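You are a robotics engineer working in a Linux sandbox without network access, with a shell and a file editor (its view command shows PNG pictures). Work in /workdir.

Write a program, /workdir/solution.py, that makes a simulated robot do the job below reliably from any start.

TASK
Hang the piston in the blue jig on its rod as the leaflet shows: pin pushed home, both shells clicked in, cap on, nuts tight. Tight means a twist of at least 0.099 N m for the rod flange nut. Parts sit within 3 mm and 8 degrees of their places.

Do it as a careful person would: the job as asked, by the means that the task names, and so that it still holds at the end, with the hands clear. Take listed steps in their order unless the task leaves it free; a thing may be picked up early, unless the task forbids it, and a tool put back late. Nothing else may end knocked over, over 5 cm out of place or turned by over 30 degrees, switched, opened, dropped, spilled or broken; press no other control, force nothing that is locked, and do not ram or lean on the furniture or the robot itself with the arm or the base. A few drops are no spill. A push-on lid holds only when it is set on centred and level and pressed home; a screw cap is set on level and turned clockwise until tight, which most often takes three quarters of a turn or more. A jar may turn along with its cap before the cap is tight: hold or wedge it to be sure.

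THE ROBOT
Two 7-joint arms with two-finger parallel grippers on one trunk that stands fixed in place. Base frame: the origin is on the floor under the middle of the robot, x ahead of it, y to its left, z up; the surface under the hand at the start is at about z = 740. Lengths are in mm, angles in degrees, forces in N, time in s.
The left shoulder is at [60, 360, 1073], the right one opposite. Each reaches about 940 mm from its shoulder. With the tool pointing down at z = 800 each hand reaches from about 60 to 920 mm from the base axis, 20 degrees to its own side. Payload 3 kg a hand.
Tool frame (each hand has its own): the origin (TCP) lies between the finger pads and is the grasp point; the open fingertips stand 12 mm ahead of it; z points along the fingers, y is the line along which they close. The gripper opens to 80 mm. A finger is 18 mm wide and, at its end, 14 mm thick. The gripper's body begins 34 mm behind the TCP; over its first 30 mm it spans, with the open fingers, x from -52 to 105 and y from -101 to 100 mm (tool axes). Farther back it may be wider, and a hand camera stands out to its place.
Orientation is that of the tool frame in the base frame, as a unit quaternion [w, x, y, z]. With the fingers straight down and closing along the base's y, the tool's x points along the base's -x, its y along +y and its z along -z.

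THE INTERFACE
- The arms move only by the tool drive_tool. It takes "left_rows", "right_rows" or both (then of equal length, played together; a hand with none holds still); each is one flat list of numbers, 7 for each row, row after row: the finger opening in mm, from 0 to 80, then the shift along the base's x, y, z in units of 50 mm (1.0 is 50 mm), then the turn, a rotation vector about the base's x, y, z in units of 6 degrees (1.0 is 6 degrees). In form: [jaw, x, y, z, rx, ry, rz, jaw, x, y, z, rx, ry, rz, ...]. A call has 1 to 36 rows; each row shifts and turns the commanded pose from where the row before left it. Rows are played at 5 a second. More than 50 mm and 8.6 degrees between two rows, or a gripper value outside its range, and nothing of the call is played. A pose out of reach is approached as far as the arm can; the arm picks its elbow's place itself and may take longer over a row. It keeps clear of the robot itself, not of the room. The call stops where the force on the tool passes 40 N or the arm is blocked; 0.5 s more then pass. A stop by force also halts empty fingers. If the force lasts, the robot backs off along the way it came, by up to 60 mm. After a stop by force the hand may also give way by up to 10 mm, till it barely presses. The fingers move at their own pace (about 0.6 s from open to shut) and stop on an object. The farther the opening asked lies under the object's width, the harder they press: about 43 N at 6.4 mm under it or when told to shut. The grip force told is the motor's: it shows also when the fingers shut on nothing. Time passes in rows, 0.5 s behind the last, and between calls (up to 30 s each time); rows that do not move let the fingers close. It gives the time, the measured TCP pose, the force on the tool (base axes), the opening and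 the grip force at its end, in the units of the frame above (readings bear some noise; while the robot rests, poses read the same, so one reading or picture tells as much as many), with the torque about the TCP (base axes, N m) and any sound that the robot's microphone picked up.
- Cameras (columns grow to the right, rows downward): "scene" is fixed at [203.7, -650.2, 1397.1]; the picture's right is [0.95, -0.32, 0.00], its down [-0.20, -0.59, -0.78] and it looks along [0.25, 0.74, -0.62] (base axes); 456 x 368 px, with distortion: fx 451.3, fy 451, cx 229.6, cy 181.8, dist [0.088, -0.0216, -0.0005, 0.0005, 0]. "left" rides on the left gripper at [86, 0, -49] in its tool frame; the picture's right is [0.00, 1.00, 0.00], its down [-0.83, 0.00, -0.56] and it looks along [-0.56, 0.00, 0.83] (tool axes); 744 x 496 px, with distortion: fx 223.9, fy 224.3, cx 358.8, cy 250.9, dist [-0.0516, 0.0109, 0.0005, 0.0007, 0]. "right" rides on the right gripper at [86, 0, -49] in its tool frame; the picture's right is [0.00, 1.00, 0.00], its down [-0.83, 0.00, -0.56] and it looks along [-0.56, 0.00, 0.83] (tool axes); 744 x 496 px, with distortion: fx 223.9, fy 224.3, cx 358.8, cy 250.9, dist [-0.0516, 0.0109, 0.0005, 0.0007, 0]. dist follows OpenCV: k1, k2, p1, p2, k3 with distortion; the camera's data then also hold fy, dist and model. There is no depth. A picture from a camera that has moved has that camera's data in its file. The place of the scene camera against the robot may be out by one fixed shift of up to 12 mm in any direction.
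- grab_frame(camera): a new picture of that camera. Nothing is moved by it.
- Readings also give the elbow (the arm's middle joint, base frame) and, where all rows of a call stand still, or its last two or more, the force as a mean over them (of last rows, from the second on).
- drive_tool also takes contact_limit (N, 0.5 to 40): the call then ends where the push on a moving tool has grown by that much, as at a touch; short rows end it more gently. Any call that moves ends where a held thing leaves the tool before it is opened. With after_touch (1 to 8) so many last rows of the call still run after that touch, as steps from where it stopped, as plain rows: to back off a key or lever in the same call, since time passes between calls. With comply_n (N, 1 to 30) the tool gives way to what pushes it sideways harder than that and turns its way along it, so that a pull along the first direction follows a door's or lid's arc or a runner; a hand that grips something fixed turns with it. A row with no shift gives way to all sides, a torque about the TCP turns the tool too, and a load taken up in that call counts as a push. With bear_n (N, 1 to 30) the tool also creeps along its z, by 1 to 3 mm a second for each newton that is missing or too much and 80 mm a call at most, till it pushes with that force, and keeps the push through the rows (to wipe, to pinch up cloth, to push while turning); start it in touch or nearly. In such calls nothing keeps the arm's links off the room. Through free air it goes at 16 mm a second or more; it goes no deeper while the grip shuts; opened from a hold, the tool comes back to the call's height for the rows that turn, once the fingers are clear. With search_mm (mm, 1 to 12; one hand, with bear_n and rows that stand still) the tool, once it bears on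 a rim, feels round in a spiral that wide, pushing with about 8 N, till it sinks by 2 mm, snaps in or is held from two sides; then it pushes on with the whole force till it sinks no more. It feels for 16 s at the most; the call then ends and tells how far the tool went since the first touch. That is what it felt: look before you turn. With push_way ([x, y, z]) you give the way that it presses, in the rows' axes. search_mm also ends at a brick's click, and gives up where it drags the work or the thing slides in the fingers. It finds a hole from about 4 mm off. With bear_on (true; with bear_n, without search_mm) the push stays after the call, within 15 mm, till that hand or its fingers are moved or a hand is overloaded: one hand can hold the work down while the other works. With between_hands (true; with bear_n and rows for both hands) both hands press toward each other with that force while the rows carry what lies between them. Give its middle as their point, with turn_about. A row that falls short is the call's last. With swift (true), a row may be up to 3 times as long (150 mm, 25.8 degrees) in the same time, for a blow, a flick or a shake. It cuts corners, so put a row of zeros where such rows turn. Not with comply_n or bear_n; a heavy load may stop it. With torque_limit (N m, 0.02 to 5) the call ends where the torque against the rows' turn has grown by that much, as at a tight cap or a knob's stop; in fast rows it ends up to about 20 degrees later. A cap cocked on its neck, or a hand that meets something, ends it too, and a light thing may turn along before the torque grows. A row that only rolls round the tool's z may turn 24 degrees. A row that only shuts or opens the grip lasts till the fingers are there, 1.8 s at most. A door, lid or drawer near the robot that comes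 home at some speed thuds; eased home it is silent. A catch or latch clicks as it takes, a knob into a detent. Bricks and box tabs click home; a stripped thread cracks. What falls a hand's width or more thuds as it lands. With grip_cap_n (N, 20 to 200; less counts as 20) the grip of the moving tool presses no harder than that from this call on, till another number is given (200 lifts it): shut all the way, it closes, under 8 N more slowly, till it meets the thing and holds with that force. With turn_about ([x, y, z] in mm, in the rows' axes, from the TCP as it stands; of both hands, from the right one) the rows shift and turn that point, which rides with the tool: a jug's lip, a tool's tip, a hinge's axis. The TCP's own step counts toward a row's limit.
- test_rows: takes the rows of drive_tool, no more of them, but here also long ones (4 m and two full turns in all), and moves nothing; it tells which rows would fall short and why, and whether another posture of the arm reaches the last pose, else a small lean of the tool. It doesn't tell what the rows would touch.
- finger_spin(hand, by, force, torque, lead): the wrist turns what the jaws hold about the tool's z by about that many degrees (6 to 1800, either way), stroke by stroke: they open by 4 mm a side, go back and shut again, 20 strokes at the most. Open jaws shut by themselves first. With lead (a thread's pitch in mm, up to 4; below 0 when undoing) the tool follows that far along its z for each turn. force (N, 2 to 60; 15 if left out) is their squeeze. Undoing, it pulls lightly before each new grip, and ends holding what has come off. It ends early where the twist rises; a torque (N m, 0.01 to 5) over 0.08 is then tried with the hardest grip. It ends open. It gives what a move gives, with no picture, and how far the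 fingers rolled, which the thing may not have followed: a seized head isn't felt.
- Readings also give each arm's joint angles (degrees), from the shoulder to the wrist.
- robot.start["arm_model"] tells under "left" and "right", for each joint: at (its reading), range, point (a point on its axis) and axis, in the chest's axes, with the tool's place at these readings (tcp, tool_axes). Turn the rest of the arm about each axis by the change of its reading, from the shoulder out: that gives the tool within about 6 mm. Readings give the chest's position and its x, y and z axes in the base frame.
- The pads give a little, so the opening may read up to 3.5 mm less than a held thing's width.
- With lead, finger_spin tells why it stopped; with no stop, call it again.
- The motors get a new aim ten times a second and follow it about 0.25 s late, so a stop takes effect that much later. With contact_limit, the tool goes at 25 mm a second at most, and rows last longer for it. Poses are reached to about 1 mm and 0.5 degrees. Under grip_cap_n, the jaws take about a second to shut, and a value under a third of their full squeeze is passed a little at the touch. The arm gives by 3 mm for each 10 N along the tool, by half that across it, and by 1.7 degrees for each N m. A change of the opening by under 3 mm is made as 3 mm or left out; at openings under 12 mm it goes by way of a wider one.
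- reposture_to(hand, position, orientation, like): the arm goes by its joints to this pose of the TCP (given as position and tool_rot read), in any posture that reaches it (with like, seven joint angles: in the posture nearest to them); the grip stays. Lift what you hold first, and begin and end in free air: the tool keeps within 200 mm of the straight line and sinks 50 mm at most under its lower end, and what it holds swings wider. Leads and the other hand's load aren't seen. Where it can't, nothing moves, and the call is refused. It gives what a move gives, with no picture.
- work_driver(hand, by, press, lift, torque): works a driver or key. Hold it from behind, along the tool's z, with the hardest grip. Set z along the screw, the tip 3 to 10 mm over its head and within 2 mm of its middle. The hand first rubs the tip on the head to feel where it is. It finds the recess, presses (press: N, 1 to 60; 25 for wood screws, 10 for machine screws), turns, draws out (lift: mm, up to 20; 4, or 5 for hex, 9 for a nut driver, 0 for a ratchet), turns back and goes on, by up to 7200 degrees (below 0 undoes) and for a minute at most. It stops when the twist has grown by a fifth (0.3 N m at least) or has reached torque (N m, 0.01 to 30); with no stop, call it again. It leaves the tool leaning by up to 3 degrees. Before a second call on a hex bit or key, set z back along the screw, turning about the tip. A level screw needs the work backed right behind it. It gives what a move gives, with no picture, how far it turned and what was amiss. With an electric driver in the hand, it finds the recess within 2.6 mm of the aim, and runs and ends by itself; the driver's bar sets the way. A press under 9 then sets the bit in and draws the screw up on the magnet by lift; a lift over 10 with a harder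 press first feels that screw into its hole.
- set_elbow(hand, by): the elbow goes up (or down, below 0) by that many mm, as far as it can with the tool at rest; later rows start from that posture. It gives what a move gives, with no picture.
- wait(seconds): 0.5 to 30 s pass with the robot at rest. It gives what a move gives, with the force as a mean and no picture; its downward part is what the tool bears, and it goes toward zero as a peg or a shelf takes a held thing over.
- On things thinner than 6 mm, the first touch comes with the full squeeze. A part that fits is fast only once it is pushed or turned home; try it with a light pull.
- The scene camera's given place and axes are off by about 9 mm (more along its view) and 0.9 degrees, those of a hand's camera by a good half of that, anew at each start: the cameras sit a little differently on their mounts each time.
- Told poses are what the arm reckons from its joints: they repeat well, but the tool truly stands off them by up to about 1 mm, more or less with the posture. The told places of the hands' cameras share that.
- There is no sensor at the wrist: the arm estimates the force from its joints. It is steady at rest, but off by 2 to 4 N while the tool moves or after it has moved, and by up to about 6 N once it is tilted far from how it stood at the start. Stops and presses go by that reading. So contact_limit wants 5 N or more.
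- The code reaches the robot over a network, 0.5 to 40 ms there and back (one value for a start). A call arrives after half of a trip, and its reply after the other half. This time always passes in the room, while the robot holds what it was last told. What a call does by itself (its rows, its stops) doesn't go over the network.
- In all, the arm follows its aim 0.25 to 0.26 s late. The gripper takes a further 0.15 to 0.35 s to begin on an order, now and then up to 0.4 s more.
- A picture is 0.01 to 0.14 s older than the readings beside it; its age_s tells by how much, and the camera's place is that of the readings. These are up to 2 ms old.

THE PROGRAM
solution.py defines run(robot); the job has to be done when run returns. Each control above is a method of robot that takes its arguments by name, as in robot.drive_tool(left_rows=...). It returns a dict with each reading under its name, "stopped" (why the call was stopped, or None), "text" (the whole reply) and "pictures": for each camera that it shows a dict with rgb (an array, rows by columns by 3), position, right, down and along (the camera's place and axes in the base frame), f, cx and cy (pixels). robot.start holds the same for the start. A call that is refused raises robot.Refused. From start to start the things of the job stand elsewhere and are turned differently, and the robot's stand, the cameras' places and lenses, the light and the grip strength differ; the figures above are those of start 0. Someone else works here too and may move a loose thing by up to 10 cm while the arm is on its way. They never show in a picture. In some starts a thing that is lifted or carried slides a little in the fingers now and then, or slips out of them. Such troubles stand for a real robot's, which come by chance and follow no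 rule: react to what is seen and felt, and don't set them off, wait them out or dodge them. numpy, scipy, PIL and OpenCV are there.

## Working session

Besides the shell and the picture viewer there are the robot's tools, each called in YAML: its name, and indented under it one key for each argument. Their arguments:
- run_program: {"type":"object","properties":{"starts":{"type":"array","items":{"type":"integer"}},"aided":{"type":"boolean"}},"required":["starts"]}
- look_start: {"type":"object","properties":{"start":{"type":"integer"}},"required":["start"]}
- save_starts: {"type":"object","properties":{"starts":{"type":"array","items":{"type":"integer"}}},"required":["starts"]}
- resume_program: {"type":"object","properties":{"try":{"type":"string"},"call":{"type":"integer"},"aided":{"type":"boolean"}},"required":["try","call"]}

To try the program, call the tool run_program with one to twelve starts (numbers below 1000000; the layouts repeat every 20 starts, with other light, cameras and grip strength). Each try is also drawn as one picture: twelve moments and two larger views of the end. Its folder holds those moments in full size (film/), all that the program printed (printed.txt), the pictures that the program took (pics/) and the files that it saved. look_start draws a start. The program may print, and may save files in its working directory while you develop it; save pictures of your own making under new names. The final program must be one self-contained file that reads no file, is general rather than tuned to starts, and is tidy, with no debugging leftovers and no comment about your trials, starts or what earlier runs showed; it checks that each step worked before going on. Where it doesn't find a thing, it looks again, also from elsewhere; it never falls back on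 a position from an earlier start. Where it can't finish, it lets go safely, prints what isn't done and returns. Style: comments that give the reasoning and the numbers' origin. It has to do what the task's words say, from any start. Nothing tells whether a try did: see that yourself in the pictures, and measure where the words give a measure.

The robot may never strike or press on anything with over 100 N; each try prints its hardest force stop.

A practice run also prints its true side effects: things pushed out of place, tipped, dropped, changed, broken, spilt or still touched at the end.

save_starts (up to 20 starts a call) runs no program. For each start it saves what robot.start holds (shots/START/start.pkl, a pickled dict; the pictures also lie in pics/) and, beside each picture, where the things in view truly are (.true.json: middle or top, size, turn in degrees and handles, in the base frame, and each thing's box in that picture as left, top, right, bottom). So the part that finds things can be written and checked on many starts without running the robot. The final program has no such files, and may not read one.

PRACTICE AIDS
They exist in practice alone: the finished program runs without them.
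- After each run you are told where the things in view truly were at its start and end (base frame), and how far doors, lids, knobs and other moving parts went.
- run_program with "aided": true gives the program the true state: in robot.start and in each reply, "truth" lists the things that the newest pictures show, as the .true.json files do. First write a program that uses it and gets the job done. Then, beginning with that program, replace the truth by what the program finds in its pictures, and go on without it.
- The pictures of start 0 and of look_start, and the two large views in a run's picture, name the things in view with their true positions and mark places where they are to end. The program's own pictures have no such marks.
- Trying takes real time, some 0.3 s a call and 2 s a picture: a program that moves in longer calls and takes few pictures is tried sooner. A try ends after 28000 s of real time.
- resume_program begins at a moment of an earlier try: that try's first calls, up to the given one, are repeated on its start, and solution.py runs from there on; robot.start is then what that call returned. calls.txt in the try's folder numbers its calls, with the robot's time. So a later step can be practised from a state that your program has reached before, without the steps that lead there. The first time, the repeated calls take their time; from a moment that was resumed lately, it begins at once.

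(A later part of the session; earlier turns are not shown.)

```bash
cd /workdir && cat src/a_geom.py src/b_models.py
```

```text
"""Hang the piston that stands in the blue jig on its connecting rod.

The leaflet's order: rod into the piston, pin in from the robot's side, copper shell into the
rod, silver shell into the cap, cap onto the studs, two flange nuts.

Everything is found with the hand cameras, by matching the edges of small solid models. A part
that does not lie in a way from which it can be fitted, as at the start or after a slip, is
turned over on the bench till it does. Lengths are in mm, angles in degrees, forces in N.
"""

from collections import deque, namedtuple
from contextlib import contextmanager
from copy import copy
from functools import cached_property, partial
from itertools import islice, product

import cv2
import numpy as np
from scipy import ndimage
from scipy.spatial import cKDTree
from scipy.spatial.transform import Rotation

# ---------------------------------------------------------------------------------------------
# Poses, as 4 x 4 matrices
# ---------------------------------------------------------------------------------------------


def turn(vector):
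    return Rotation.from_rotvec(np.radians(np.asarray(vector, float))).as_matrix()


def turn_of(T):
    return np.degrees(Rotation.from_matrix(T[..., :3, :3]).as_rotvec())


def pose(p=(0, 0, 0), R=np.eye(3)):
    T = np.eye(4)
    T[:3, :3], T[:3, 3] = R[:3, :3], p
    return T


def shift(x, y, z):
    return pose((x, y, z))


def rx(a):
    return pose(R=turn((a, 0, 0)))


def ry(a):
    return pose(R=turn((0, a, 0)))


def rz(a):
    return pose(R=turn((0, 0, a)))


def squared(M):
    """The rotation nearest to a matrix of rounded axes."""
    u, _, v = np.linalg.svd(np.asarray(M, float))
    return u @ v


inv = np.linalg.inv


def apply(T, P):
    return np.asarray(P, float) @ T[:3, :3].T + T[:3, 3]


def apply_all(Ts, P):
    """The points P under each of the poses Ts."""
    return P @ Ts[:, :3, :3].transpose(0, 2, 1) + Ts[:, None, :3, 3]


def norm(v):
    return np.linalg.norm(v, axis=-1)


def unit(v):
    return np.asarray(v, float) / np.maximum(norm(v), 1e-9)[..., None]


def angle(u, v):
    return float(np.degrees(np.arccos(np.clip(unit(u) @ unit(v), -1, 1))))


def gap(A, B):
    """Distance and angle between two poses."""
    return float(norm(A[:3, 3] - B[:3, 3])), float(norm(turn_of(inv(A) @ B)))


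def between(A, B, step=12.0, swing=5.0):
    """Poses along the straight, evenly turning way from A to B, without A."""
    distance, turned = gap(A, B)
    count = int(np.ceil(max(distance / step, turned / swing, 1)))
    d, w = B[:3, 3] - A[:3, 3], turn_of(B @ inv(A))
    return np.array([pose(A[:3, 3] + s * d, turn(s * w) @ A[:3, :3])
                     for s in np.arange(1, count + 1) / count])


# ---------------------------------------------------------------------------------------------
# Solids: unions of prisms, with their edges, their skin and an exact test of what they hide
# ---------------------------------------------------------------------------------------------


def arc(r, a0, a1, n, centre=(0, 0)):
    a = np.radians(np.linspace(a0, a1, n))
    return np.c_[r * np.cos(a), r * np.sin(a)] + centre


def circle(r, centre=(0, 0), n=24):
    return arc(r, 0, 360, n + 1, centre)[:-1]


def rect(u0, u1, v0, v1):
    return np.array([[u0, v0], [u1, v0], [u1, v1], [u0, v1]], float)


def mirrored(half):
    """A closed outline from its half at u >= 0."""
    half = np.asarray(half, float)
    other = half[::-1] * (-1, 1)
    return np.vstack([half, other[np.abs(other[:, 0]) > 1e-6]])


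def spaced(lo, hi, step):
    """Numbers from lo to hi, both included, at most step apart."""
    return np.linspace(lo, hi, int(np.ceil(norm(np.atleast_1d(hi - lo)) / step)) + 1)


class Prism:
    """Closed flat loops (an outline, then holes) drawn along one axis from lo to hi.

    The loops' coordinates are (y, z) along x, (x, z) along y and (x, y) along z. A prism that
    is not drawn has no edges to match; it still hides things and is in the way. A floor is one
    on which parts may lie.
    """

    def __init__(self, axis, lo, hi, *loops, drawn=True, floor=False):
        self.axis, self.lo, self.hi, self.loops = axis, lo, hi, loops
        self.drawn, self.floor = drawn, floor
        self.plane = [i for i in range(3) if i != axis]
        self.a = np.vstack(loops).astype(float)
        self.b = np.vstack([np.roll(loop, -1, 0) for loop in loops]).astype(float)
        self.before = np.vstack([np.roll(loop, 1, 0) for loop in loops]).astype(float)

    def lift(self, flat, level):
        P = np.empty((len(flat), 3))
        P[:, self.plane], P[:, self.axis] = flat, level
        return P

    def moved(self, d):
        return Prism(self.axis, self.lo + d[self.axis], self.hi + d[self.axis],
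                     *[loop + d[self.plane] for loop in self.loops], drawn=self.drawn)

    def faces(self):
        """The corners of the two end faces, and of all the side faces."""
        lo, hi = (self.lift(self.a, level) for level in (self.lo, self.hi))
        sides = np.stack([lo, self.lift(self.b, self.lo), self.lift(self.b, self.hi), hi], 1)
        return np.stack([lo, hi])[:, :len(self.loops[0])], sides

    def edges(self):
        """Ends of all edges, and the normals of the two faces at a smooth one (else zeros)."""
        n1, n2 = (unit(d[:, ::-1] * (1, -1)) for d in (self.a - self.before, self.b - self.a))
        smooth = ((n1 * n2).sum(1) > np.cos(np.radians(24)))[:, None]
        none = np.zeros((2 * len(self.a), 3))
        lo, hi = self.lift(self.a, self.lo), self.lift(self.a, self.hi)
        return (np.vstack([lo, hi, lo]),
                np.vstack([self.lift(self.b, self.lo), self.lift(self.b, self.hi), hi]),
                np.vstack([none, self.lift(n1 * smooth, 0)]),
                np.vstack([none, self.lift(n2 * smooth, 0)]))

    def skin(self, step):
        """Points about step apart all over the prism."""
        rim = np.vstack([spaced(a, b, step)[:-1] for a, b in zip(self.a, self.b)])
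        grid = np.meshgrid(*[spaced(u.min(), u.max(), step) for u in self.a.T])
        grid = np.stack(grid, -1).reshape(-1, 2)
        face = grid[self.contains(grid)]
        return np.vstack([self.lift(rim, level) for level in spaced(self.lo, self.hi, step)]
                         + [self.lift(face, level) for level in (self.lo, self.hi)])

    def contains(self, flat):
        a, b = self.a, self.b
        u, v = flat[:, :1], flat[:, 1:]
        spans = (a[:, 1] > v) != (b[:, 1] > v)
        at = a[:, 0] + (v - a[:, 1]) * (b[:, 0] - a[:, 0]) / (b[:, 1] - a[:, 1] + 1e-12)
        return (spans & (at > u)).sum(1) % 2 == 1

    def blocks(self, P, eye):
        """Which of the straight lines from the points P to the eye pass through the prism."""
        d = eye - P
        d = np.where(np.abs(d) < 1e-9, 1e-9, d)
        box = [self.lift(self.a.min(0)[None], self.lo), self.lift(self.a.max(0)[None], self.hi)]
        ta, tb = (box[0] - P) / d, (box[1] - P) / d
        t0 = np.maximum(np.minimum(ta, tb).max(1) - 1e-6, 0)
        t1 = np.minimum(np.maximum(ta, tb).min(1) + 1e-6, 1)
        out = t0 < t1
        i = np.flatnonzero(out)
        if len(i):
            s = (P[i] + d[i] * t0[i, None])[:, self.plane]
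            r = (d[i] * (t1 - t0)[i, None])[:, self.plane]
            e, w = self.b - self.a, self.a - s[:, None]
            det = r[:, :1] * e[:, 1] - r[:, 1:] * e[:, 0] + 1e-15
            on_ray = (w[..., 0] * e[:, 1] - w[..., 1] * e[:, 0]) / det
            on_edge = (w[..., 0] * r[:, 1:] - w[..., 1] * r[:, :1]) / det
            crosses = (on_ray > 0) & (on_ray < 1) & (on_edge >= 0) & (on_edge <= 1)
            out[i] = crosses.any(1) | self.contains(s)
        return out


class Solid:
    """Prisms, and perhaps bare lines (pairs of ends) that are matched besides their edges."""

    def __init__(self, *prisms, lines=(), grain=5.0):
        self.prisms, self.grain = prisms, grain
        self.lines = np.array(lines, float).reshape(-1, 2, 3)
        a, b = self.lines.transpose(1, 0, 2)
        parts = [p.edges() for p in prisms if p.drawn] + [(a, b, 0 * a, 0 * a)]
        self.a, self.b, self.n1, self.n2 = (np.vstack(x) for x in zip(*parts))

    @cached_property
    def skin(self):
        return np.vstack([p.skin(self.grain) for p in self.prisms])

    @cached_property
    def middle(self):
        return (self.a.min(0) + self.a.max(0)) / 2

    @cached_property
    def radius(self):
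        return norm(self.a - self.middle).max()

    def joined(self, other, d=(0, 0, 0)):
        """This solid with another one, whose origin comes to lie at d."""
        d = np.array(d, float)
        return Solid(*self.prisms, *[p.moved(d) for p in other.prisms], grain=self.grain,
                     lines=np.vstack([self.lines, other.lines + d]))

    def grounded(self, T):
        """The pose with T's turn in which the solid stands on z = 0, its middle over the origin."""
        x, y, _ = apply(T, self.middle)
        return shift(-x, -y, -apply(T, self.skin)[:, 2].min()) @ T

    def hides(self, P, eye):
        """P and the eye in the solid's own frame; a point on its surface does not hide itself."""
        P = P + 0.5 * unit(eye - P)
        out = np.zeros(len(P), bool)
        for prism in self.prisms:
            i = np.flatnonzero(~out)
            out[i] = prism.blocks(P[i], eye)
        return out

    def outline(self, eye, step, phase=0.5):
        """Points step apart on the edges that are seen from the eye, and the edges' directions."""
        view = eye - self.a
        shown = (self.n1 * view).sum(1) * (self.n2 * view).sum(1) <= 0
        length = norm(self.b - self.a) * shown
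        ends = np.cumsum(length)
        s = np.arange(step * phase, ends[-1], step)
        i = np.searchsorted(ends, s)
        along = unit(self.b[i] - self.a[i])
        P = self.b[i] - along * (ends[i] - s)[:, None]
        # An edge that points at the eye is only a dot in the picture.
        keep = ~self.hides(P, eye) & (np.abs((along * unit(eye - P)).sum(1)) < 0.96)
        return P[keep], along[keep]


# ---------------------------------------------------------------------------------------------
# The things of the job. Their sizes were measured in close pictures from several sides.
# In each part's frame x runs along its bore and z points up as it is fitted.
# ---------------------------------------------------------------------------------------------

BORE_HEIGHT = 43.0      # the piston's pin bore over the bench
ROD_LENGTH = 112.0      # small end to big end, centre to centre
SADDLE = 22.5           # radius of the big end's bore, and of the shells' backs
LINING = 20.4           # a shell's inner radius
STUD_Y, STUD_LENGTH = 30.0, 38.5
CAP_HEIGHT, NUT_HEIGHT, PIN_LENGTH = 28.0, 12.0, 56.0
BOSS_FACE = 30.0        # from the piston's axis to the outer faces of its bosses


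def jig_solid():
    """Origin on the bench under the piston's axis."""
    post = np.array([[39.7, 10], [49, 10], [49, 151.8], [43, 151.8], [39.7, 147.7]])
    bolts = [Prism(2, 10, 13, circle(5, (x, y), 8), drawn=False)
             for x in (-45, 45) for y in (-55, 55)]
    return Solid(Prism(2, 1.5, 10, rect(-55.1, 55.1, -65.1, 65.1), floor=True),
                 Prism(0, -8, 8, post), Prism(0, -8, 8, post * (-1, 1)),
                 Prism(2, 10, 18, circle(38.3, n=20), drawn=False), *bolts, grain=7)


def piston_solid():
    """Crown down; origin in the middle of the pin bore."""
    boss = np.vstack([arc(14.3, 0, 180, 11), [[-16, -15], [16, -15]]]), circle(9.2, n=20)
    skirt = np.vstack([arc(36, 44.3, 135.7, 9), arc(32.3, 135.7, 44.3, 9)])
    webs = [Prism(2, -15, 14, rect(x - 1.5, x + 1.5, y - 6, y + 6), drawn=False)
            for x in (-23.5, 23.5) for y in (-20, 20)]
    return Solid(Prism(0, 12, BOSS_FACE, *boss), Prism(0, -BOSS_FACE, -12, *boss),
                 Prism(2, -15, 23, skirt), Prism(2, -15, 23, -skirt),
                 Prism(2, -31, -14.5, circle(36, n=20), drawn=False), *webs, grain=7)


def rod_solid():
    """Origin in the small end."""
    top = ROD_LENGTH
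    fork = mirrored(np.vstack([arc(SADDLE, -90, 0, 7, (0, top)), [
        [38.5, top], [38.5, top - 20], [21.3, top - 26.7], [11.3, top - 42]]]))
    flange = np.array([[11.3, top - 42], [8.1, 11], [5.6, 12.3], [8.8, top - 42]])
    web = mirrored([[10, top - 42], [7, 11.5]])
    studs = [Prism(2, top, top + STUD_LENGTH - 1, circle(3.8, (0, y), 16))
             for y in (-STUD_Y, STUD_Y)]
    return Solid(Prism(0, -11, 11, fork), Prism(0, -10.7, 10.7, circle(13.5), circle(9.3)),
                 Prism(0, -7, 7, flange), Prism(0, -7, 7, flange * (-1, 1)),
                 Prism(0, -2, 2, web, drawn=False), *studs, grain=7)


def cap_solid():
    """Origin in the middle of its joint face."""
    side = mirrored(np.vstack([arc(SADDLE, 90, 0, 7), [[38.5, 0], [38.5, CAP_HEIGHT]]]))
    # The holes' rims lie just under the faces. So they are hidden where a face is seen at under
    # 20 degrees: they do not show then, and would only heap their points on the outline.
    rims = [np.c_[circle(4.7, (0, y), 16), np.full(16, z)]
            for y in (-STUD_Y, STUD_Y) for z in (0.17, CAP_HEIGHT - 0.17)]
    return Solid(Prism(0, -11, 11, side), grain=6,
                 lines=np.vstack([np.stack([rim, np.roll(rim, 1, 0)], 1) for rim in rims]))


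def board_solid():
    """Origin on the bench under its middle; two V cradles at its -y end, pin rails at +y."""
    wedge = np.array([[4, 8], [26, 8], [26, 22]])
    cradles = [Prism(0, x - 5, x + 5, wedge * (s, 1) + (-35, 0))
               for x in (-22, 22) for s in (-1, 1)]
    rails = [Prism(2, 8, 13, rect(-15, 15, y - 1.5, y + 1.5), drawn=False, floor=True)
             for y in (29, 51)]
    return Solid(Prism(2, 0.5, 8, rect(-40, 40, -75, 75), floor=True), *cradles, *rails, grain=7)


def leaflet_solid():
    """Origin on the bench under its foot. Its rim and the frame printed in it are matched."""
    rim = np.array([[151, -210, 265], [0, -210, 3], [0, 210, 3], [151, 210, 265]])
    printed = np.array([[139, -203, 244], [3.5, -203, 9], [3.5, 203, 9], [139, 203, 244]])
    stand = Prism(1, -209, 209, np.array([[1, 0], [190, 0], [160, 265], [153, 265]]), drawn=False)
    return Solid(stand, grain=20,
                 lines=np.vstack([np.stack([c[:-1], c[1:]], 1) for c in (rim, printed)]))


def shell_solid(side):
    """Origin on its axis, hollow side up (side 1) or down. Its ends stop 2 degrees short."""
    wall = np.vstack([arc(SADDLE - 0.1, -178, -2, 13), arc(LINING, -2, -178, 13)])
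    return Solid(Prism(0, -9, 9, wall * side))


JIG, PISTON, ROD, CAP = jig_solid(), piston_solid(), rod_solid(), cap_solid()
BOARD, LEAFLET, SHELL = board_solid(), leaflet_solid(), shell_solid(1)
PIN_ON_BOARD = shift(0, 40, 17)
TRAY = Solid(Prism(2, 0, 30, rect(-55, 55, -60, 60), rect(-52, 52, -57, 57)), grain=10)
# The next work place along the bench, seen from the jig: a leaflet, a jig and flat parts.
NEIGHBOUR = Solid(Prism(2, 0, 270, rect(200, 420, -800, -405), drawn=False),
                  Prism(2, 0, 140, rect(-100, 200, -700, -530), drawn=False),
                  Prism(2, 0, 8, rect(-210, -90, -700, -490), drawn=False), grain=30)
# A rod or cap that has fallen over the jig may have come to stand or hang anywhere in this space.
OVER_JIG = Solid(Prism(2, 60, 235, circle(75, n=16), drawn=False), grain=10)
PIN = Solid(Prism(0, -27.7, 27.7, circle(8.9), circle(5.3)), grain=7)
# A nut's origin is in the middle of its flange's face. Along y it measures 13 mm between the
# jaws and when it lies on its side, though that is where its hexagon shows two corners.
NUT = Solid(Prism(2, 2.7, NUT_HEIGHT, arc(7.4, 30, 330, 6), circle(4, n=16)),
            Prism(2, 0, 2.7, circle(7.6, n=16), circle(4, n=16)))
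NUT.skin = Prism(2, 0, NUT_HEIGHT, circle(7.4, n=6)).skin(6)


def hand_solid(opening):
    """The fingers and the front of the gripper in the tool frame, as things that hide others."""
    finger = np.array([[-0.5, 10], [14.5, 10], [15, -7], [26.5, -22], [26.5, -34], [8.5, -34],
                       [8.5, -20], [14, -19], [7, -7], [-0.5, -7]]) + (opening / 2, 0)
    return Solid(*[Prism(0, -9.5, 9.5, finger * (s, 1), drawn=False) for s in (-1, 1)],
                 Prism(2, -60, -33, rect(-25, 25, -104, 104), drawn=False))


def pad_solid(opening):
    """The sharp borders of the dark finger pads, in the tool frame."""
    far, toe = (-8.45, 7.9, -5.8), (7.5, 9.45, 10.15)
    lines = np.array([(far, (8.45, 8.05, -5.6)), (far, (-8.45, 0.5, -5.8)),
                      (toe, (8.45, 9.15, -5.6)), (toe, (7.5, 0.5, 10.15))]) + (0, opening / 2, 0)
    return Solid(lines=np.vstack([lines, lines * (1, -1, 1)]))
```

```bash
cd /workdir && cat src/g_arm.py; sed -n 280,335p src/h_hands.py
```

```text
# ---------------------------------------------------------------------------------------------
# One arm
# ---------------------------------------------------------------------------------------------

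TOUCH = 8.0     # a touch: the force reading wanders by up to 6 N when the tool is tilted


class Arm:
    """Moves in absolute poses. `aim` follows the commanded pose, from which rows are counted."""

    def __init__(self, robot, side, readings, sounds):
        self.robot, self.side, self.readings, self.sounds = robot, side, readings, sounds
        self.sign = 1 if side == "left" else -1
        chest = pose(readings["chest position"], squared(np.array(readings["chest axes"]).T))
        self.chain = Chain(readings["arm_model"][side], chest)
        self.mount = Body(None, np.eye(4), (6, 6, 6, 0.7, 0.7, 0.7))
        self.tool_in_camera = inv(told_camera(readings["pictures"][side])) @ self.tool
        self.aim, self.jaw, self.parked = self.tool, 80.0, False
        self.part, self.grip, self.held_width = None, None, 0.0
        self.way_out = None     # a free pose, while the hand is in among things

    @property
    def tool(self):
        w, *xyz = self.readings[self.side + "_tool_rot"]
        R = Rotation.from_quat([*xyz, w]).as_matrix()
        return pose(self.readings[self.side + "_position"], R)

    @property
    def joints(self):
        return np.array(self.readings[self.side + "_joint angles"], float)

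    @property
    def width(self):
        return float(self.readings[self.side + "_width"])

    def call(self, control, **arguments):
        """Run one of the robot's controls, and return why it stopped ("" if it did not)."""
        try:
            reply = getattr(self.robot, control)(**arguments)
        except self.robot.Refused as refusal:
            return f"refused: {refusal}"
        self.readings.update(reply)
        self.sounds.append(str(reply.get("heard", "")))
        stopped = reply["stopped"] or ""
        if self.part and ("left the tool" in stopped or self.width < self.held_width / 2):
            part, self.part, self.aim = self.part, None, self.tool
            part.lose(self.tool)
            raise Setback(f"the {part.name} slipped out of the fingers")
        return stopped

    def drive(self, row, count=1, **options):
        rows = [float(x) for x in (self.jaw, *row)] * count
        return self.call("drive_tool", **{self.side + "_rows": rows}, **options)

    def look(self):
        picture = self.robot.grab_frame(camera=self.side)["pictures"][self.side]
        # The arm may still creep a little after a move; the picture's own data are the newest.
        return View(picture, told_camera(picture) @ self.tool_in_camera, self.width, self.mount)

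    def set_jaw(self, opening):
        self.jaw = float(np.clip(opening, 0, 80))
        if abs(self.width - self.jaw) > 1.5 and self.drive(np.zeros(6)):
            self.aim = self.tool    # a stop by force halts the fingers too, short of their grip
            self.drive(np.zeros(6))

    def line(self, goal, step, **options):
        """Rows along the straight way to the goal; 8 degrees a row is just under the limit."""
        start = self.aim
        d, w = goal[:3, 3] - start[:3, 3], turn_of(goal @ inv(start))
        count = int(np.ceil(max(norm(d) / step, norm(w) / 8, 1)))
        self.aim = goal
        for done in range(0, count, 36):
            stopped = self.drive(np.r_[d / 50, w / 6] / count, min(36, count - done), **options)
            if "as much as was asked" in stopped:
                # After a touch the commanded pose lies on the line, as far along as the tool.
                share = np.clip((self.tool[:3, 3] - start[:3, 3]) @ d / (d @ d + 1e-6), 0, 1)
                self.aim = pose(start[:3, 3] + share * d, turn(share * w) @ start[:3, :3])
                return True
            if stopped:
                self.aim = self.tool
                if "contact_limit" in options and "passed its limit" in stopped:
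                    return True
                raise Setback(f"the {self.side} arm was stopped ({stopped[:80]})")
        return False

    def glide(self, goal):
        """Straight through free air. The arm lands within 1 mm; a wider miss is made good once."""
        for limit in (1.6, 4.0):
            self.line(goal, 25 if self.part else 40)
            if np.max(gap(self.tool, goal)) < limit:
                return
            self.aim = self.tool
        raise Setback(f"the {self.side} arm fell short")

    def creep(self, goal, force=TOUCH, step=4.0):
        """Slowly toward the goal; tell whether a touch of that force ended the move."""
        return self.line(goal, step, contact_limit=force)

    def swing(self, goal, posture):
        """By the joints; tell whether the robot found a way."""
        x, y, z, w = Rotation.from_matrix(goal[:3, :3]).as_quat().tolist()
        stopped = self.call("reposture_to", hand=self.side, position=goal[:3, 3].tolist(),
                            orientation=[w, x, y, z], like=posture.tolist())
        there = not stopped and np.max(gap(self.tool, goal)) < 5
        self.aim = goal if there else self.tool
        return there

    def withdraw(self):
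        if self.way_out is not None:
            goal, self.way_out = self.way_out, None
            self.glide(goal)

    def clearance(self, room, tools):
        """The least room that the hand and what it holds have at any of these poses."""
        least = min(room.for_hand(tools, self.width, self.width).min(),
                    hand_height(tools, self.width).min() - room.floor)
        if self.part:
            skin = apply(self.part.body.T, self.part.solid.skin[::3])
            least = min(least, room.for_balls(apply_all(tools, skin)).min())
        return least
                tools = np.array([shift(-back, 0, 0) @ tool for back in range(0, 300, 20)])
                postures, strain = arm.chain.reach(pose(2 * UP) @ tools)
                free = np.isfinite(strain) & (room.for_hand(tools, 80, 80) > 5)
                self.travel(arm, tools[np.argmax(free & (postures[:, 3] > 45))])
                views.append(arm.look())
        return views

    def look_around(self, point):
        """Pictures of a place from three sides, as near as there is room for."""
        views = []
        for heading in (0, 75, -75):
            tools, costs = [], []
            # A far place can only be seen from a hand that leans out, and so at a slant.
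            for off, tilt, distance in product((0, -25, 25), (25, 5, -8, -25), (190, 250, 320)):
                aimed = with_camera_at(point, heading + off, tilt)
                along = aimed[:3, :3] @ (-0.56, 0, 0.83)
                tools.append(pose(-distance * along) @ aimed)
                costs.append(distance / 60 + abs(off) / 30 + max(-tilt, 0) / 8)
            option = self.easiest(self.scene.room(), np.array(tools), self.either(costs), 80, 80)
            if option:
                self.spread(option.arm, 80)
                self.travel(option.arm, option.tool, option.posture)
                views.append(option.arm.look())
        return views

    def find(self, part):
        """Look for a lost part: in its seat, where it was lost, and all over the work place.

        From afar a small part shows faintly and other things may pass for it. So the likeliest
        places are seen from near, till one find is sure; else the best of them is taken.
        """
        scene, finds = self.scene, {0.0: None}

        def look(point, half, guess=None):
            if max(finds) < SURE:
                views, part.body = self.look_around(point), guess
                if merit := scene.locate(part, views, point, (half, half)):
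                    finds[merit] = part.body
                part.body = None

        if part.lost_over_seat:
            look(np.r_[part.last[:2], part.seat.at(0)[2, 3]], 150)
        if part.last is not None:
            look(np.r_[part.last[:2], scene.floor + 10], 150)
        if max(finds) < SURE:
            scene.take_stock(self.survey())
            part.body, points = None, []
            for body in part.hunches:
                point = apply(body.T, part.solid.middle)
                if len(points) < 3 and all(norm(point - other) > 50 for other in points):
                    points.append(point)
                    look(point, 60, body)
        part.body = finds[max(finds)]
        if part.lost_over_seat and part.seat.hides:
            part.body = part.seat.landings(part)[0]
        if part.body is None:
```

```bash
cd /workdir && sed -n 520,600p runs/049_start108/log.txt | cut -c1-260
```

```text
  #409 t808 l drive [766.9, 186.6, 793.4] w 29.0 F [1.9, -2.0, 2.6] J [8, 56, -1, 75, 43, 59, 61]    
  #410 t810 l repos [763.5, 168.1, 802.1] w 29.0 F [0.7, -1.1, 0.7] J [14, 54, -2, 76, 23, 56, 8]    
  #411 t812 l repos [760.9, 150.0, 810.9] w 29.0 F [-0.5, -0.3, -1.4] J [19, 52, -3, 79, 3, 49, -45]    
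  view 67
  #413 t814 l drive [749.1, 90.6, 810.6] w 29.0 F [-0.3, 0.7, -0.6] J [18, 53, 5, 76, -5, 51, -76]    
  view 68
  #415 t815 l drive [760.1, 149.8, 800.4] w 29.0 F [1.3, -1.2, -0.5] J [13, 53, 5, 79, -5, 49, -81]    
  view 69
  locate second nut half (25, 25): [760.7, 151.2, 746.0] up [-0.0, -0.0, 1.0] score 0.56  TRUE-est [0.3, -0.2, 0.0] tilt 0 yaw 110.0 (cpu 2s)
 PICK second nut left grip 0 open 29 cost 11.4 [760.7, 151.2, 755.2] tilt 0 yaw -99
  #417 t818 l drive [760.4, 151.1, 800.3] w 29.0 F [1.6, -2.0, 0.1] J [14, 53, 3, 79, -3, 49, -82]    
  #418 t822 l drive{'contact_limit': 8.0} [760.7, 151.4, 755.9] w 29.0 F [-0.1, -0.3, 1.1] J [14, 58, 3, 76, -3, 46, -81]    
  #419 t823 l drive [760.6, 151.4, 756.1] w 12.5 F [-0.1, -0.3, 1.4] J [14, 58, 3, 76, -3, 46, -81]    
  #420 t824 l drive [760.1, 151.3, 800.5] w 12.5 F [1.1, 0.6, -2.3] J [14, 52, 3, 79, -3, 48, -81]    
 CHOSE to fit the second nut: left #5 cost 3.1 [650.4, 31.6, 941.5] tilt 0 yaw -60 
 #421 t825 l drive [760.9, 151.3, 925.7] w 12.5 F [0.9, -1.0, -1.0] J [13, 41, 4, 79, -3, 60, -81]    
 #422 t827 l repos [704.8, 91.2, 948.9] w 12.5 F [1.4, -2.1, -0.3] J [19, 33, 4, 89, -3, 57, -36]    
 #423 t829 l repos [650.3, 32.0, 972.1] w 12.5 F [0.0, -1.4, -0.2] J [24, 28, 6, 95, -3, 58, 11]    
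 view 70
 #425 t830 l drive [649.9, 31.7, 986.6] w 12.5 F [0.7, -2.1, -0.6] J [24, 27, 6, 94, -3, 60, 11]    
 #426 t832 l repos [650.0, 31.7, 986.8] w 12.5 F [0.2, -0.8, -0.1] J [19, 27, 12, 94, -7, 59, -27]    
 #427 t832 l drive [650.1, 31.8, 962.6] w 12.5 F [0.5, -2.1, 0.0] J [19, 28, 12, 96, -7, 57, -26]    
 view 71
 slid? 0.49 [-0.5, -0.0, -0.6] 1.0
 refit first nut held score 0.48 moved [-0.8, -0.0, -0.2] [0.0, 0.0, -0.0] at [650.2, 31.2, 952.1] TRUE-est [0.8, 0.8, 0.9] tilt 1 yaw 150.0
 refit rod  score 0.42 moved [-1.0, -0.7, 0.0] [0.1, 0.1, 0.6] at [649.9, 1.1, 851.8] TRUE-est [0.1, -2.1, -0.8] tilt 1 yaw 1.0
 refit rod  score 0.54 moved [-1.1, -1.9, 0.1] [0.2, 0.1, 0.6] at [649.7, 0.0, 851.9] TRUE-est [0.3, -1.0, -0.9] tilt 1 yaw 1.0
 #429 t839 l drive [648.9, 30.2, 962.3] w 12.5 F [-0.2, -2.0, 0.1] J [19, 28, 12, 96, -7, 56, -26]    
 #430 t840 l drive{'contact_limit': 8.0} [649.2, 30.5, 953.3] w 12.5 F [-0.1, -1.9, 1.6] J [19, 29, 12, 96, -7, 56, -26]    
 #431 t842 l drive{'contact_limit': 6} [649.1, 30.4, 947.9] w 12.5 F [0.4, -2.1, 1.2] J [19, 30, 12, 96, -7, 55, -26]  stopped in row 9 (left hand): the force on the too  
 #432 t862 l finge{'by': 600, 'torque': 0.125, 'lead': 1.25} [648.8, 31.7, 945.5] w 0.0 F [1.4, -0.3, 0.7] J [18, 30, 12, 96, -8, 55, -26]  the grip shut on nothing {'heard': 'thud', 'fingers rolled': 180.0, 'strokes': 2} 
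 #433 t863 l drive [648.8, 31.7, 945.5] w 24.0 F [1.4, -0.2, 0.7] J [18, 30, 12, 96, -8, 55, -26]    
 #434 t864 l drive [648.8, 31.8, 989.9] w 24.0 F [-0.1, 0.4, -0.6] J [18, 27, 13, 94, -7, 60, -26]    
PRINT Setback: the second nut is not tight (the grip shut on nothing)
=== fit_nut
 LOOK_AROUND
  #435 t866 l drive [648.8, 31.7, 990.4] w 79.5 F [-0.4, 0.8, -0.7] J [18, 27, 13, 94, -7, 60, -26]    
  #436 t868 l repos [638.2, 29.5, 1033.3] w 79.5 F [0.9, -2.5, -0.8] J [23, 25, 8, 88, -1, 71, 31]    
  view 72
  #438 t871 l repos [656.1, 55.8, 1030.8] w 79.5 F [1.3, -0.5, 1.2] J [33, 22, -14, 97, 34, 63, 79]    
  view 73
  #440 t873 l repos [651.5, 48.1, 1032.6] w 79.5 F [-0.6, -1.6, 1.9] J [26, 25, -1, 90, 12, 69, 19]    
  #441 t875 l repos [646.1, 39.8, 1033.6] w 79.5 F [1.6, -0.9, -1.6] J [20, 25, 12, 89, -9, 70, -41]    
  view 74
 locate second nut half (150, 150): NONE TRUE-est [1.9, -60.6, 5.5] tilt 0 yaw 26.0 (cpu 4s)
 LOOK_AROUND
  #443 t882 l repos [656.4, 38.5, 1000.5] w 79.5 F [1.4, -1.3, 0.1] J [21, 33, 7, 80, 4, 77, 2]    
  #444 t884 l repos [665.5, 36.6, 966.9] w 79.5 F [1.0, -0.4, 1.9] J [20, 42, 5, 71, 16, 84, 45]    
  #445 t884 l drive [665.7, 36.7, 916.9] w 79.5 F [2.0, -2.0, 1.9] J [20, 45, 5, 74, 16, 79, 43]    
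  view 75
  #447 t887 l drive [653.9, 47.7, 916.4] w 79.5 F [0.4, -0.2, 1.7] J [22, 30, 1, 101, 32, 50, 77]    
  view 76
  #449 t888 l drive [653.8, 46.7, 962.9] w 79.5 F [2.3, -0.8, -0.1] J [22, 27, 0, 100, 31, 54, 79]    
  #450 t890 l repos [646.3, 57.8, 962.5] w 79.5 F [0.7, -0.8, -0.2] J [19, 27, 6, 98, 10, 58, 19]    
  #451 t892 l repos [639.2, 68.4, 962.7] w 79.5 F [0.5, -0.7, -0.3] J [16, 26, 13, 99, -10, 60, -42]    
  #452 t893 l drive [638.5, 68.0, 913.1] w 79.5 F [2.0, -0.8, 1.3] J [17, 30, 12, 101, -12, 54, -40]    
  view 77
 locate second nut half (150, 150): [666.8, 169.9, 746.4] up [0.0, 1.0, 0.0] score 0.41  TRUE-est [0.2, 0.1, 0.6] tilt 90 yaw -17.0 (cpu 3s)
 APPROACH second nut to_go [12.9 23.9 34.9]
  #454 t897 l drive [638.6, 67.9, 913.1] w 31.5 F [2.2, -0.8, 1.1] J [17, 30, 12, 101, -12, 54, -40]    
  #455 t898 l drive [638.9, 68.4, 935.3] w 31.5 F [0.3, -1.4, -0.8] J [16, 28, 13, 100, -11, 56, -41]    
  #456 t900 l repos [666.2, 169.7, 936.3] w 31.5 F [0.0, 0.2, -1.1] J [-8, 26, 28, 107, -15, 51, -40]    
  #457 t901 l drive [666.8, 169.0, 811.2] w 31.5 F [1.0, 1.0, 0.1] J [-4, 39, 22, 106, -22, 39, -36]    
  view 78
  #459 t903 l drive [648.1, 112.4, 871.3] w 31.5 F [-0.3, -0.5, -1.5] J [-7, 35, 32, 107, -26, 46, -68]    
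  view 79
  #461 t904 l drive [667.5, 169.5, 800.9] w 31.5 F [0.5, 1.2, -1.1] J [-9, 42, 28, 106, -29, 40, -72]    
  view 80
  locate second nut half (25, 25): [666.5, 169.6, 746.4] up [0.0, 1.0, 0.0] score 0.35  TRUE-est [0.5, 0.4, 0.6] tilt 90 yaw -17.0 
 PICK second nut left grip 12 open 31 cost 32.5 [666.5, 169.6, 755.6] tilt 0 yaw -108
  #463 t907 l drive [667.2, 169.5, 801.1] w 31.5 F [-0.9, 1.2, -1.1] J [-9, 42, 28, 106, -30, 40, -72]    
  #464 t910 l drive{'contact_limit': 8.0} [667.1, 168.8, 757.1] w 31.5 F [-1.2, -1.6, 0.8] J [-7, 47, 25, 104, -32, 36, -71]    
  #465 t911 l drive [667.1, 168.8, 757.0] w 13.8 F [-1.1, -1.6, 0.9] J [-7, 47, 25, 104, -32, 36, -71]    
  #466 t912 l drive [666.2, 169.1, 800.6] w 13.8 F [0.7, -0.6, 0.0] J [-9, 42, 28, 106, -29, 40, -72]    
 PUT DOWN second nut
  drop cost 24.8 at [604.3, 214.4, 746.4] tool tilt 0 yaw -130 up [0.0, 1.0, 0.0] 
  #467 t914 l drive [600.6, 209.1, 803.1] w 13.8 F [2.1, -1.8, -1.7] J [-18, 34, 32, 122, -34, 33, -91]    
  view 81
  slid? 0.39 [-0.3, -0.0, -0.4] 3.0
  refit first nut held score 0.39 moved [-0.4, -0.0, -0.1] [-0.0, 0.3, 0.0] at [600.5, 210.0, 791.9] TRUE-est [0.5, -0.0, 1.1] tilt 90 yaw -40.0
  #469 t916 l drive [600.8, 209.5, 785.2] w 13.8 F [1.1, -0.5, -0.5] J [-18, 37, 32, 121, -36, 32, -90]    
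```

```bash
cd /workdir && cat runs/04[1-9]_start*/printed.txt | grep Setback | sed 's/(.*//' | sed 's/copper \|silver \|first \|second //' | sort | uniq -c | sort -rn; ls -d runs/04[1-9]_start* | wc -l; grep -l "shut on nothing" runs/0[34]*/printed.txt
```

```text
     28 Setback: the shell slipped out of the fingers
     28 Setback: the cap slipped out of the fingers
     21 Setback: the fingers missed the shell
     10 Setback: the nut is no longer where it was seen
      9 Setback: the rod slipped out of the fingers
      9 Setback: the nut was not found
      7 Setback: the rod would not go in
      7 Setback: the pin slipped out of the fingers
      7 Setback: the nut slipped out of the fingers
      5 Setback: the shell is no longer where it was seen
      4 Setback: the right arm was stopped 
      2 Setback: the pin is no longer where it was seen
      2 Setback: the nut would not go in
      2 Setback: the cap would not go in
      1 Setback: the shell was not found
      1 Setback: the rod hangs askew in the fingers
      1 Setback: the rod does not stand in the piston
      1 Setback: the right arm fell short
      1 Setback: the pictures of the nut disagree
      1 Setback: the nut is not tight 
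      1 Setback: the fingers missed the cap
      1 Setback: the cap is no longer where it was seen
51
runs/049_start108/printed.txt
```

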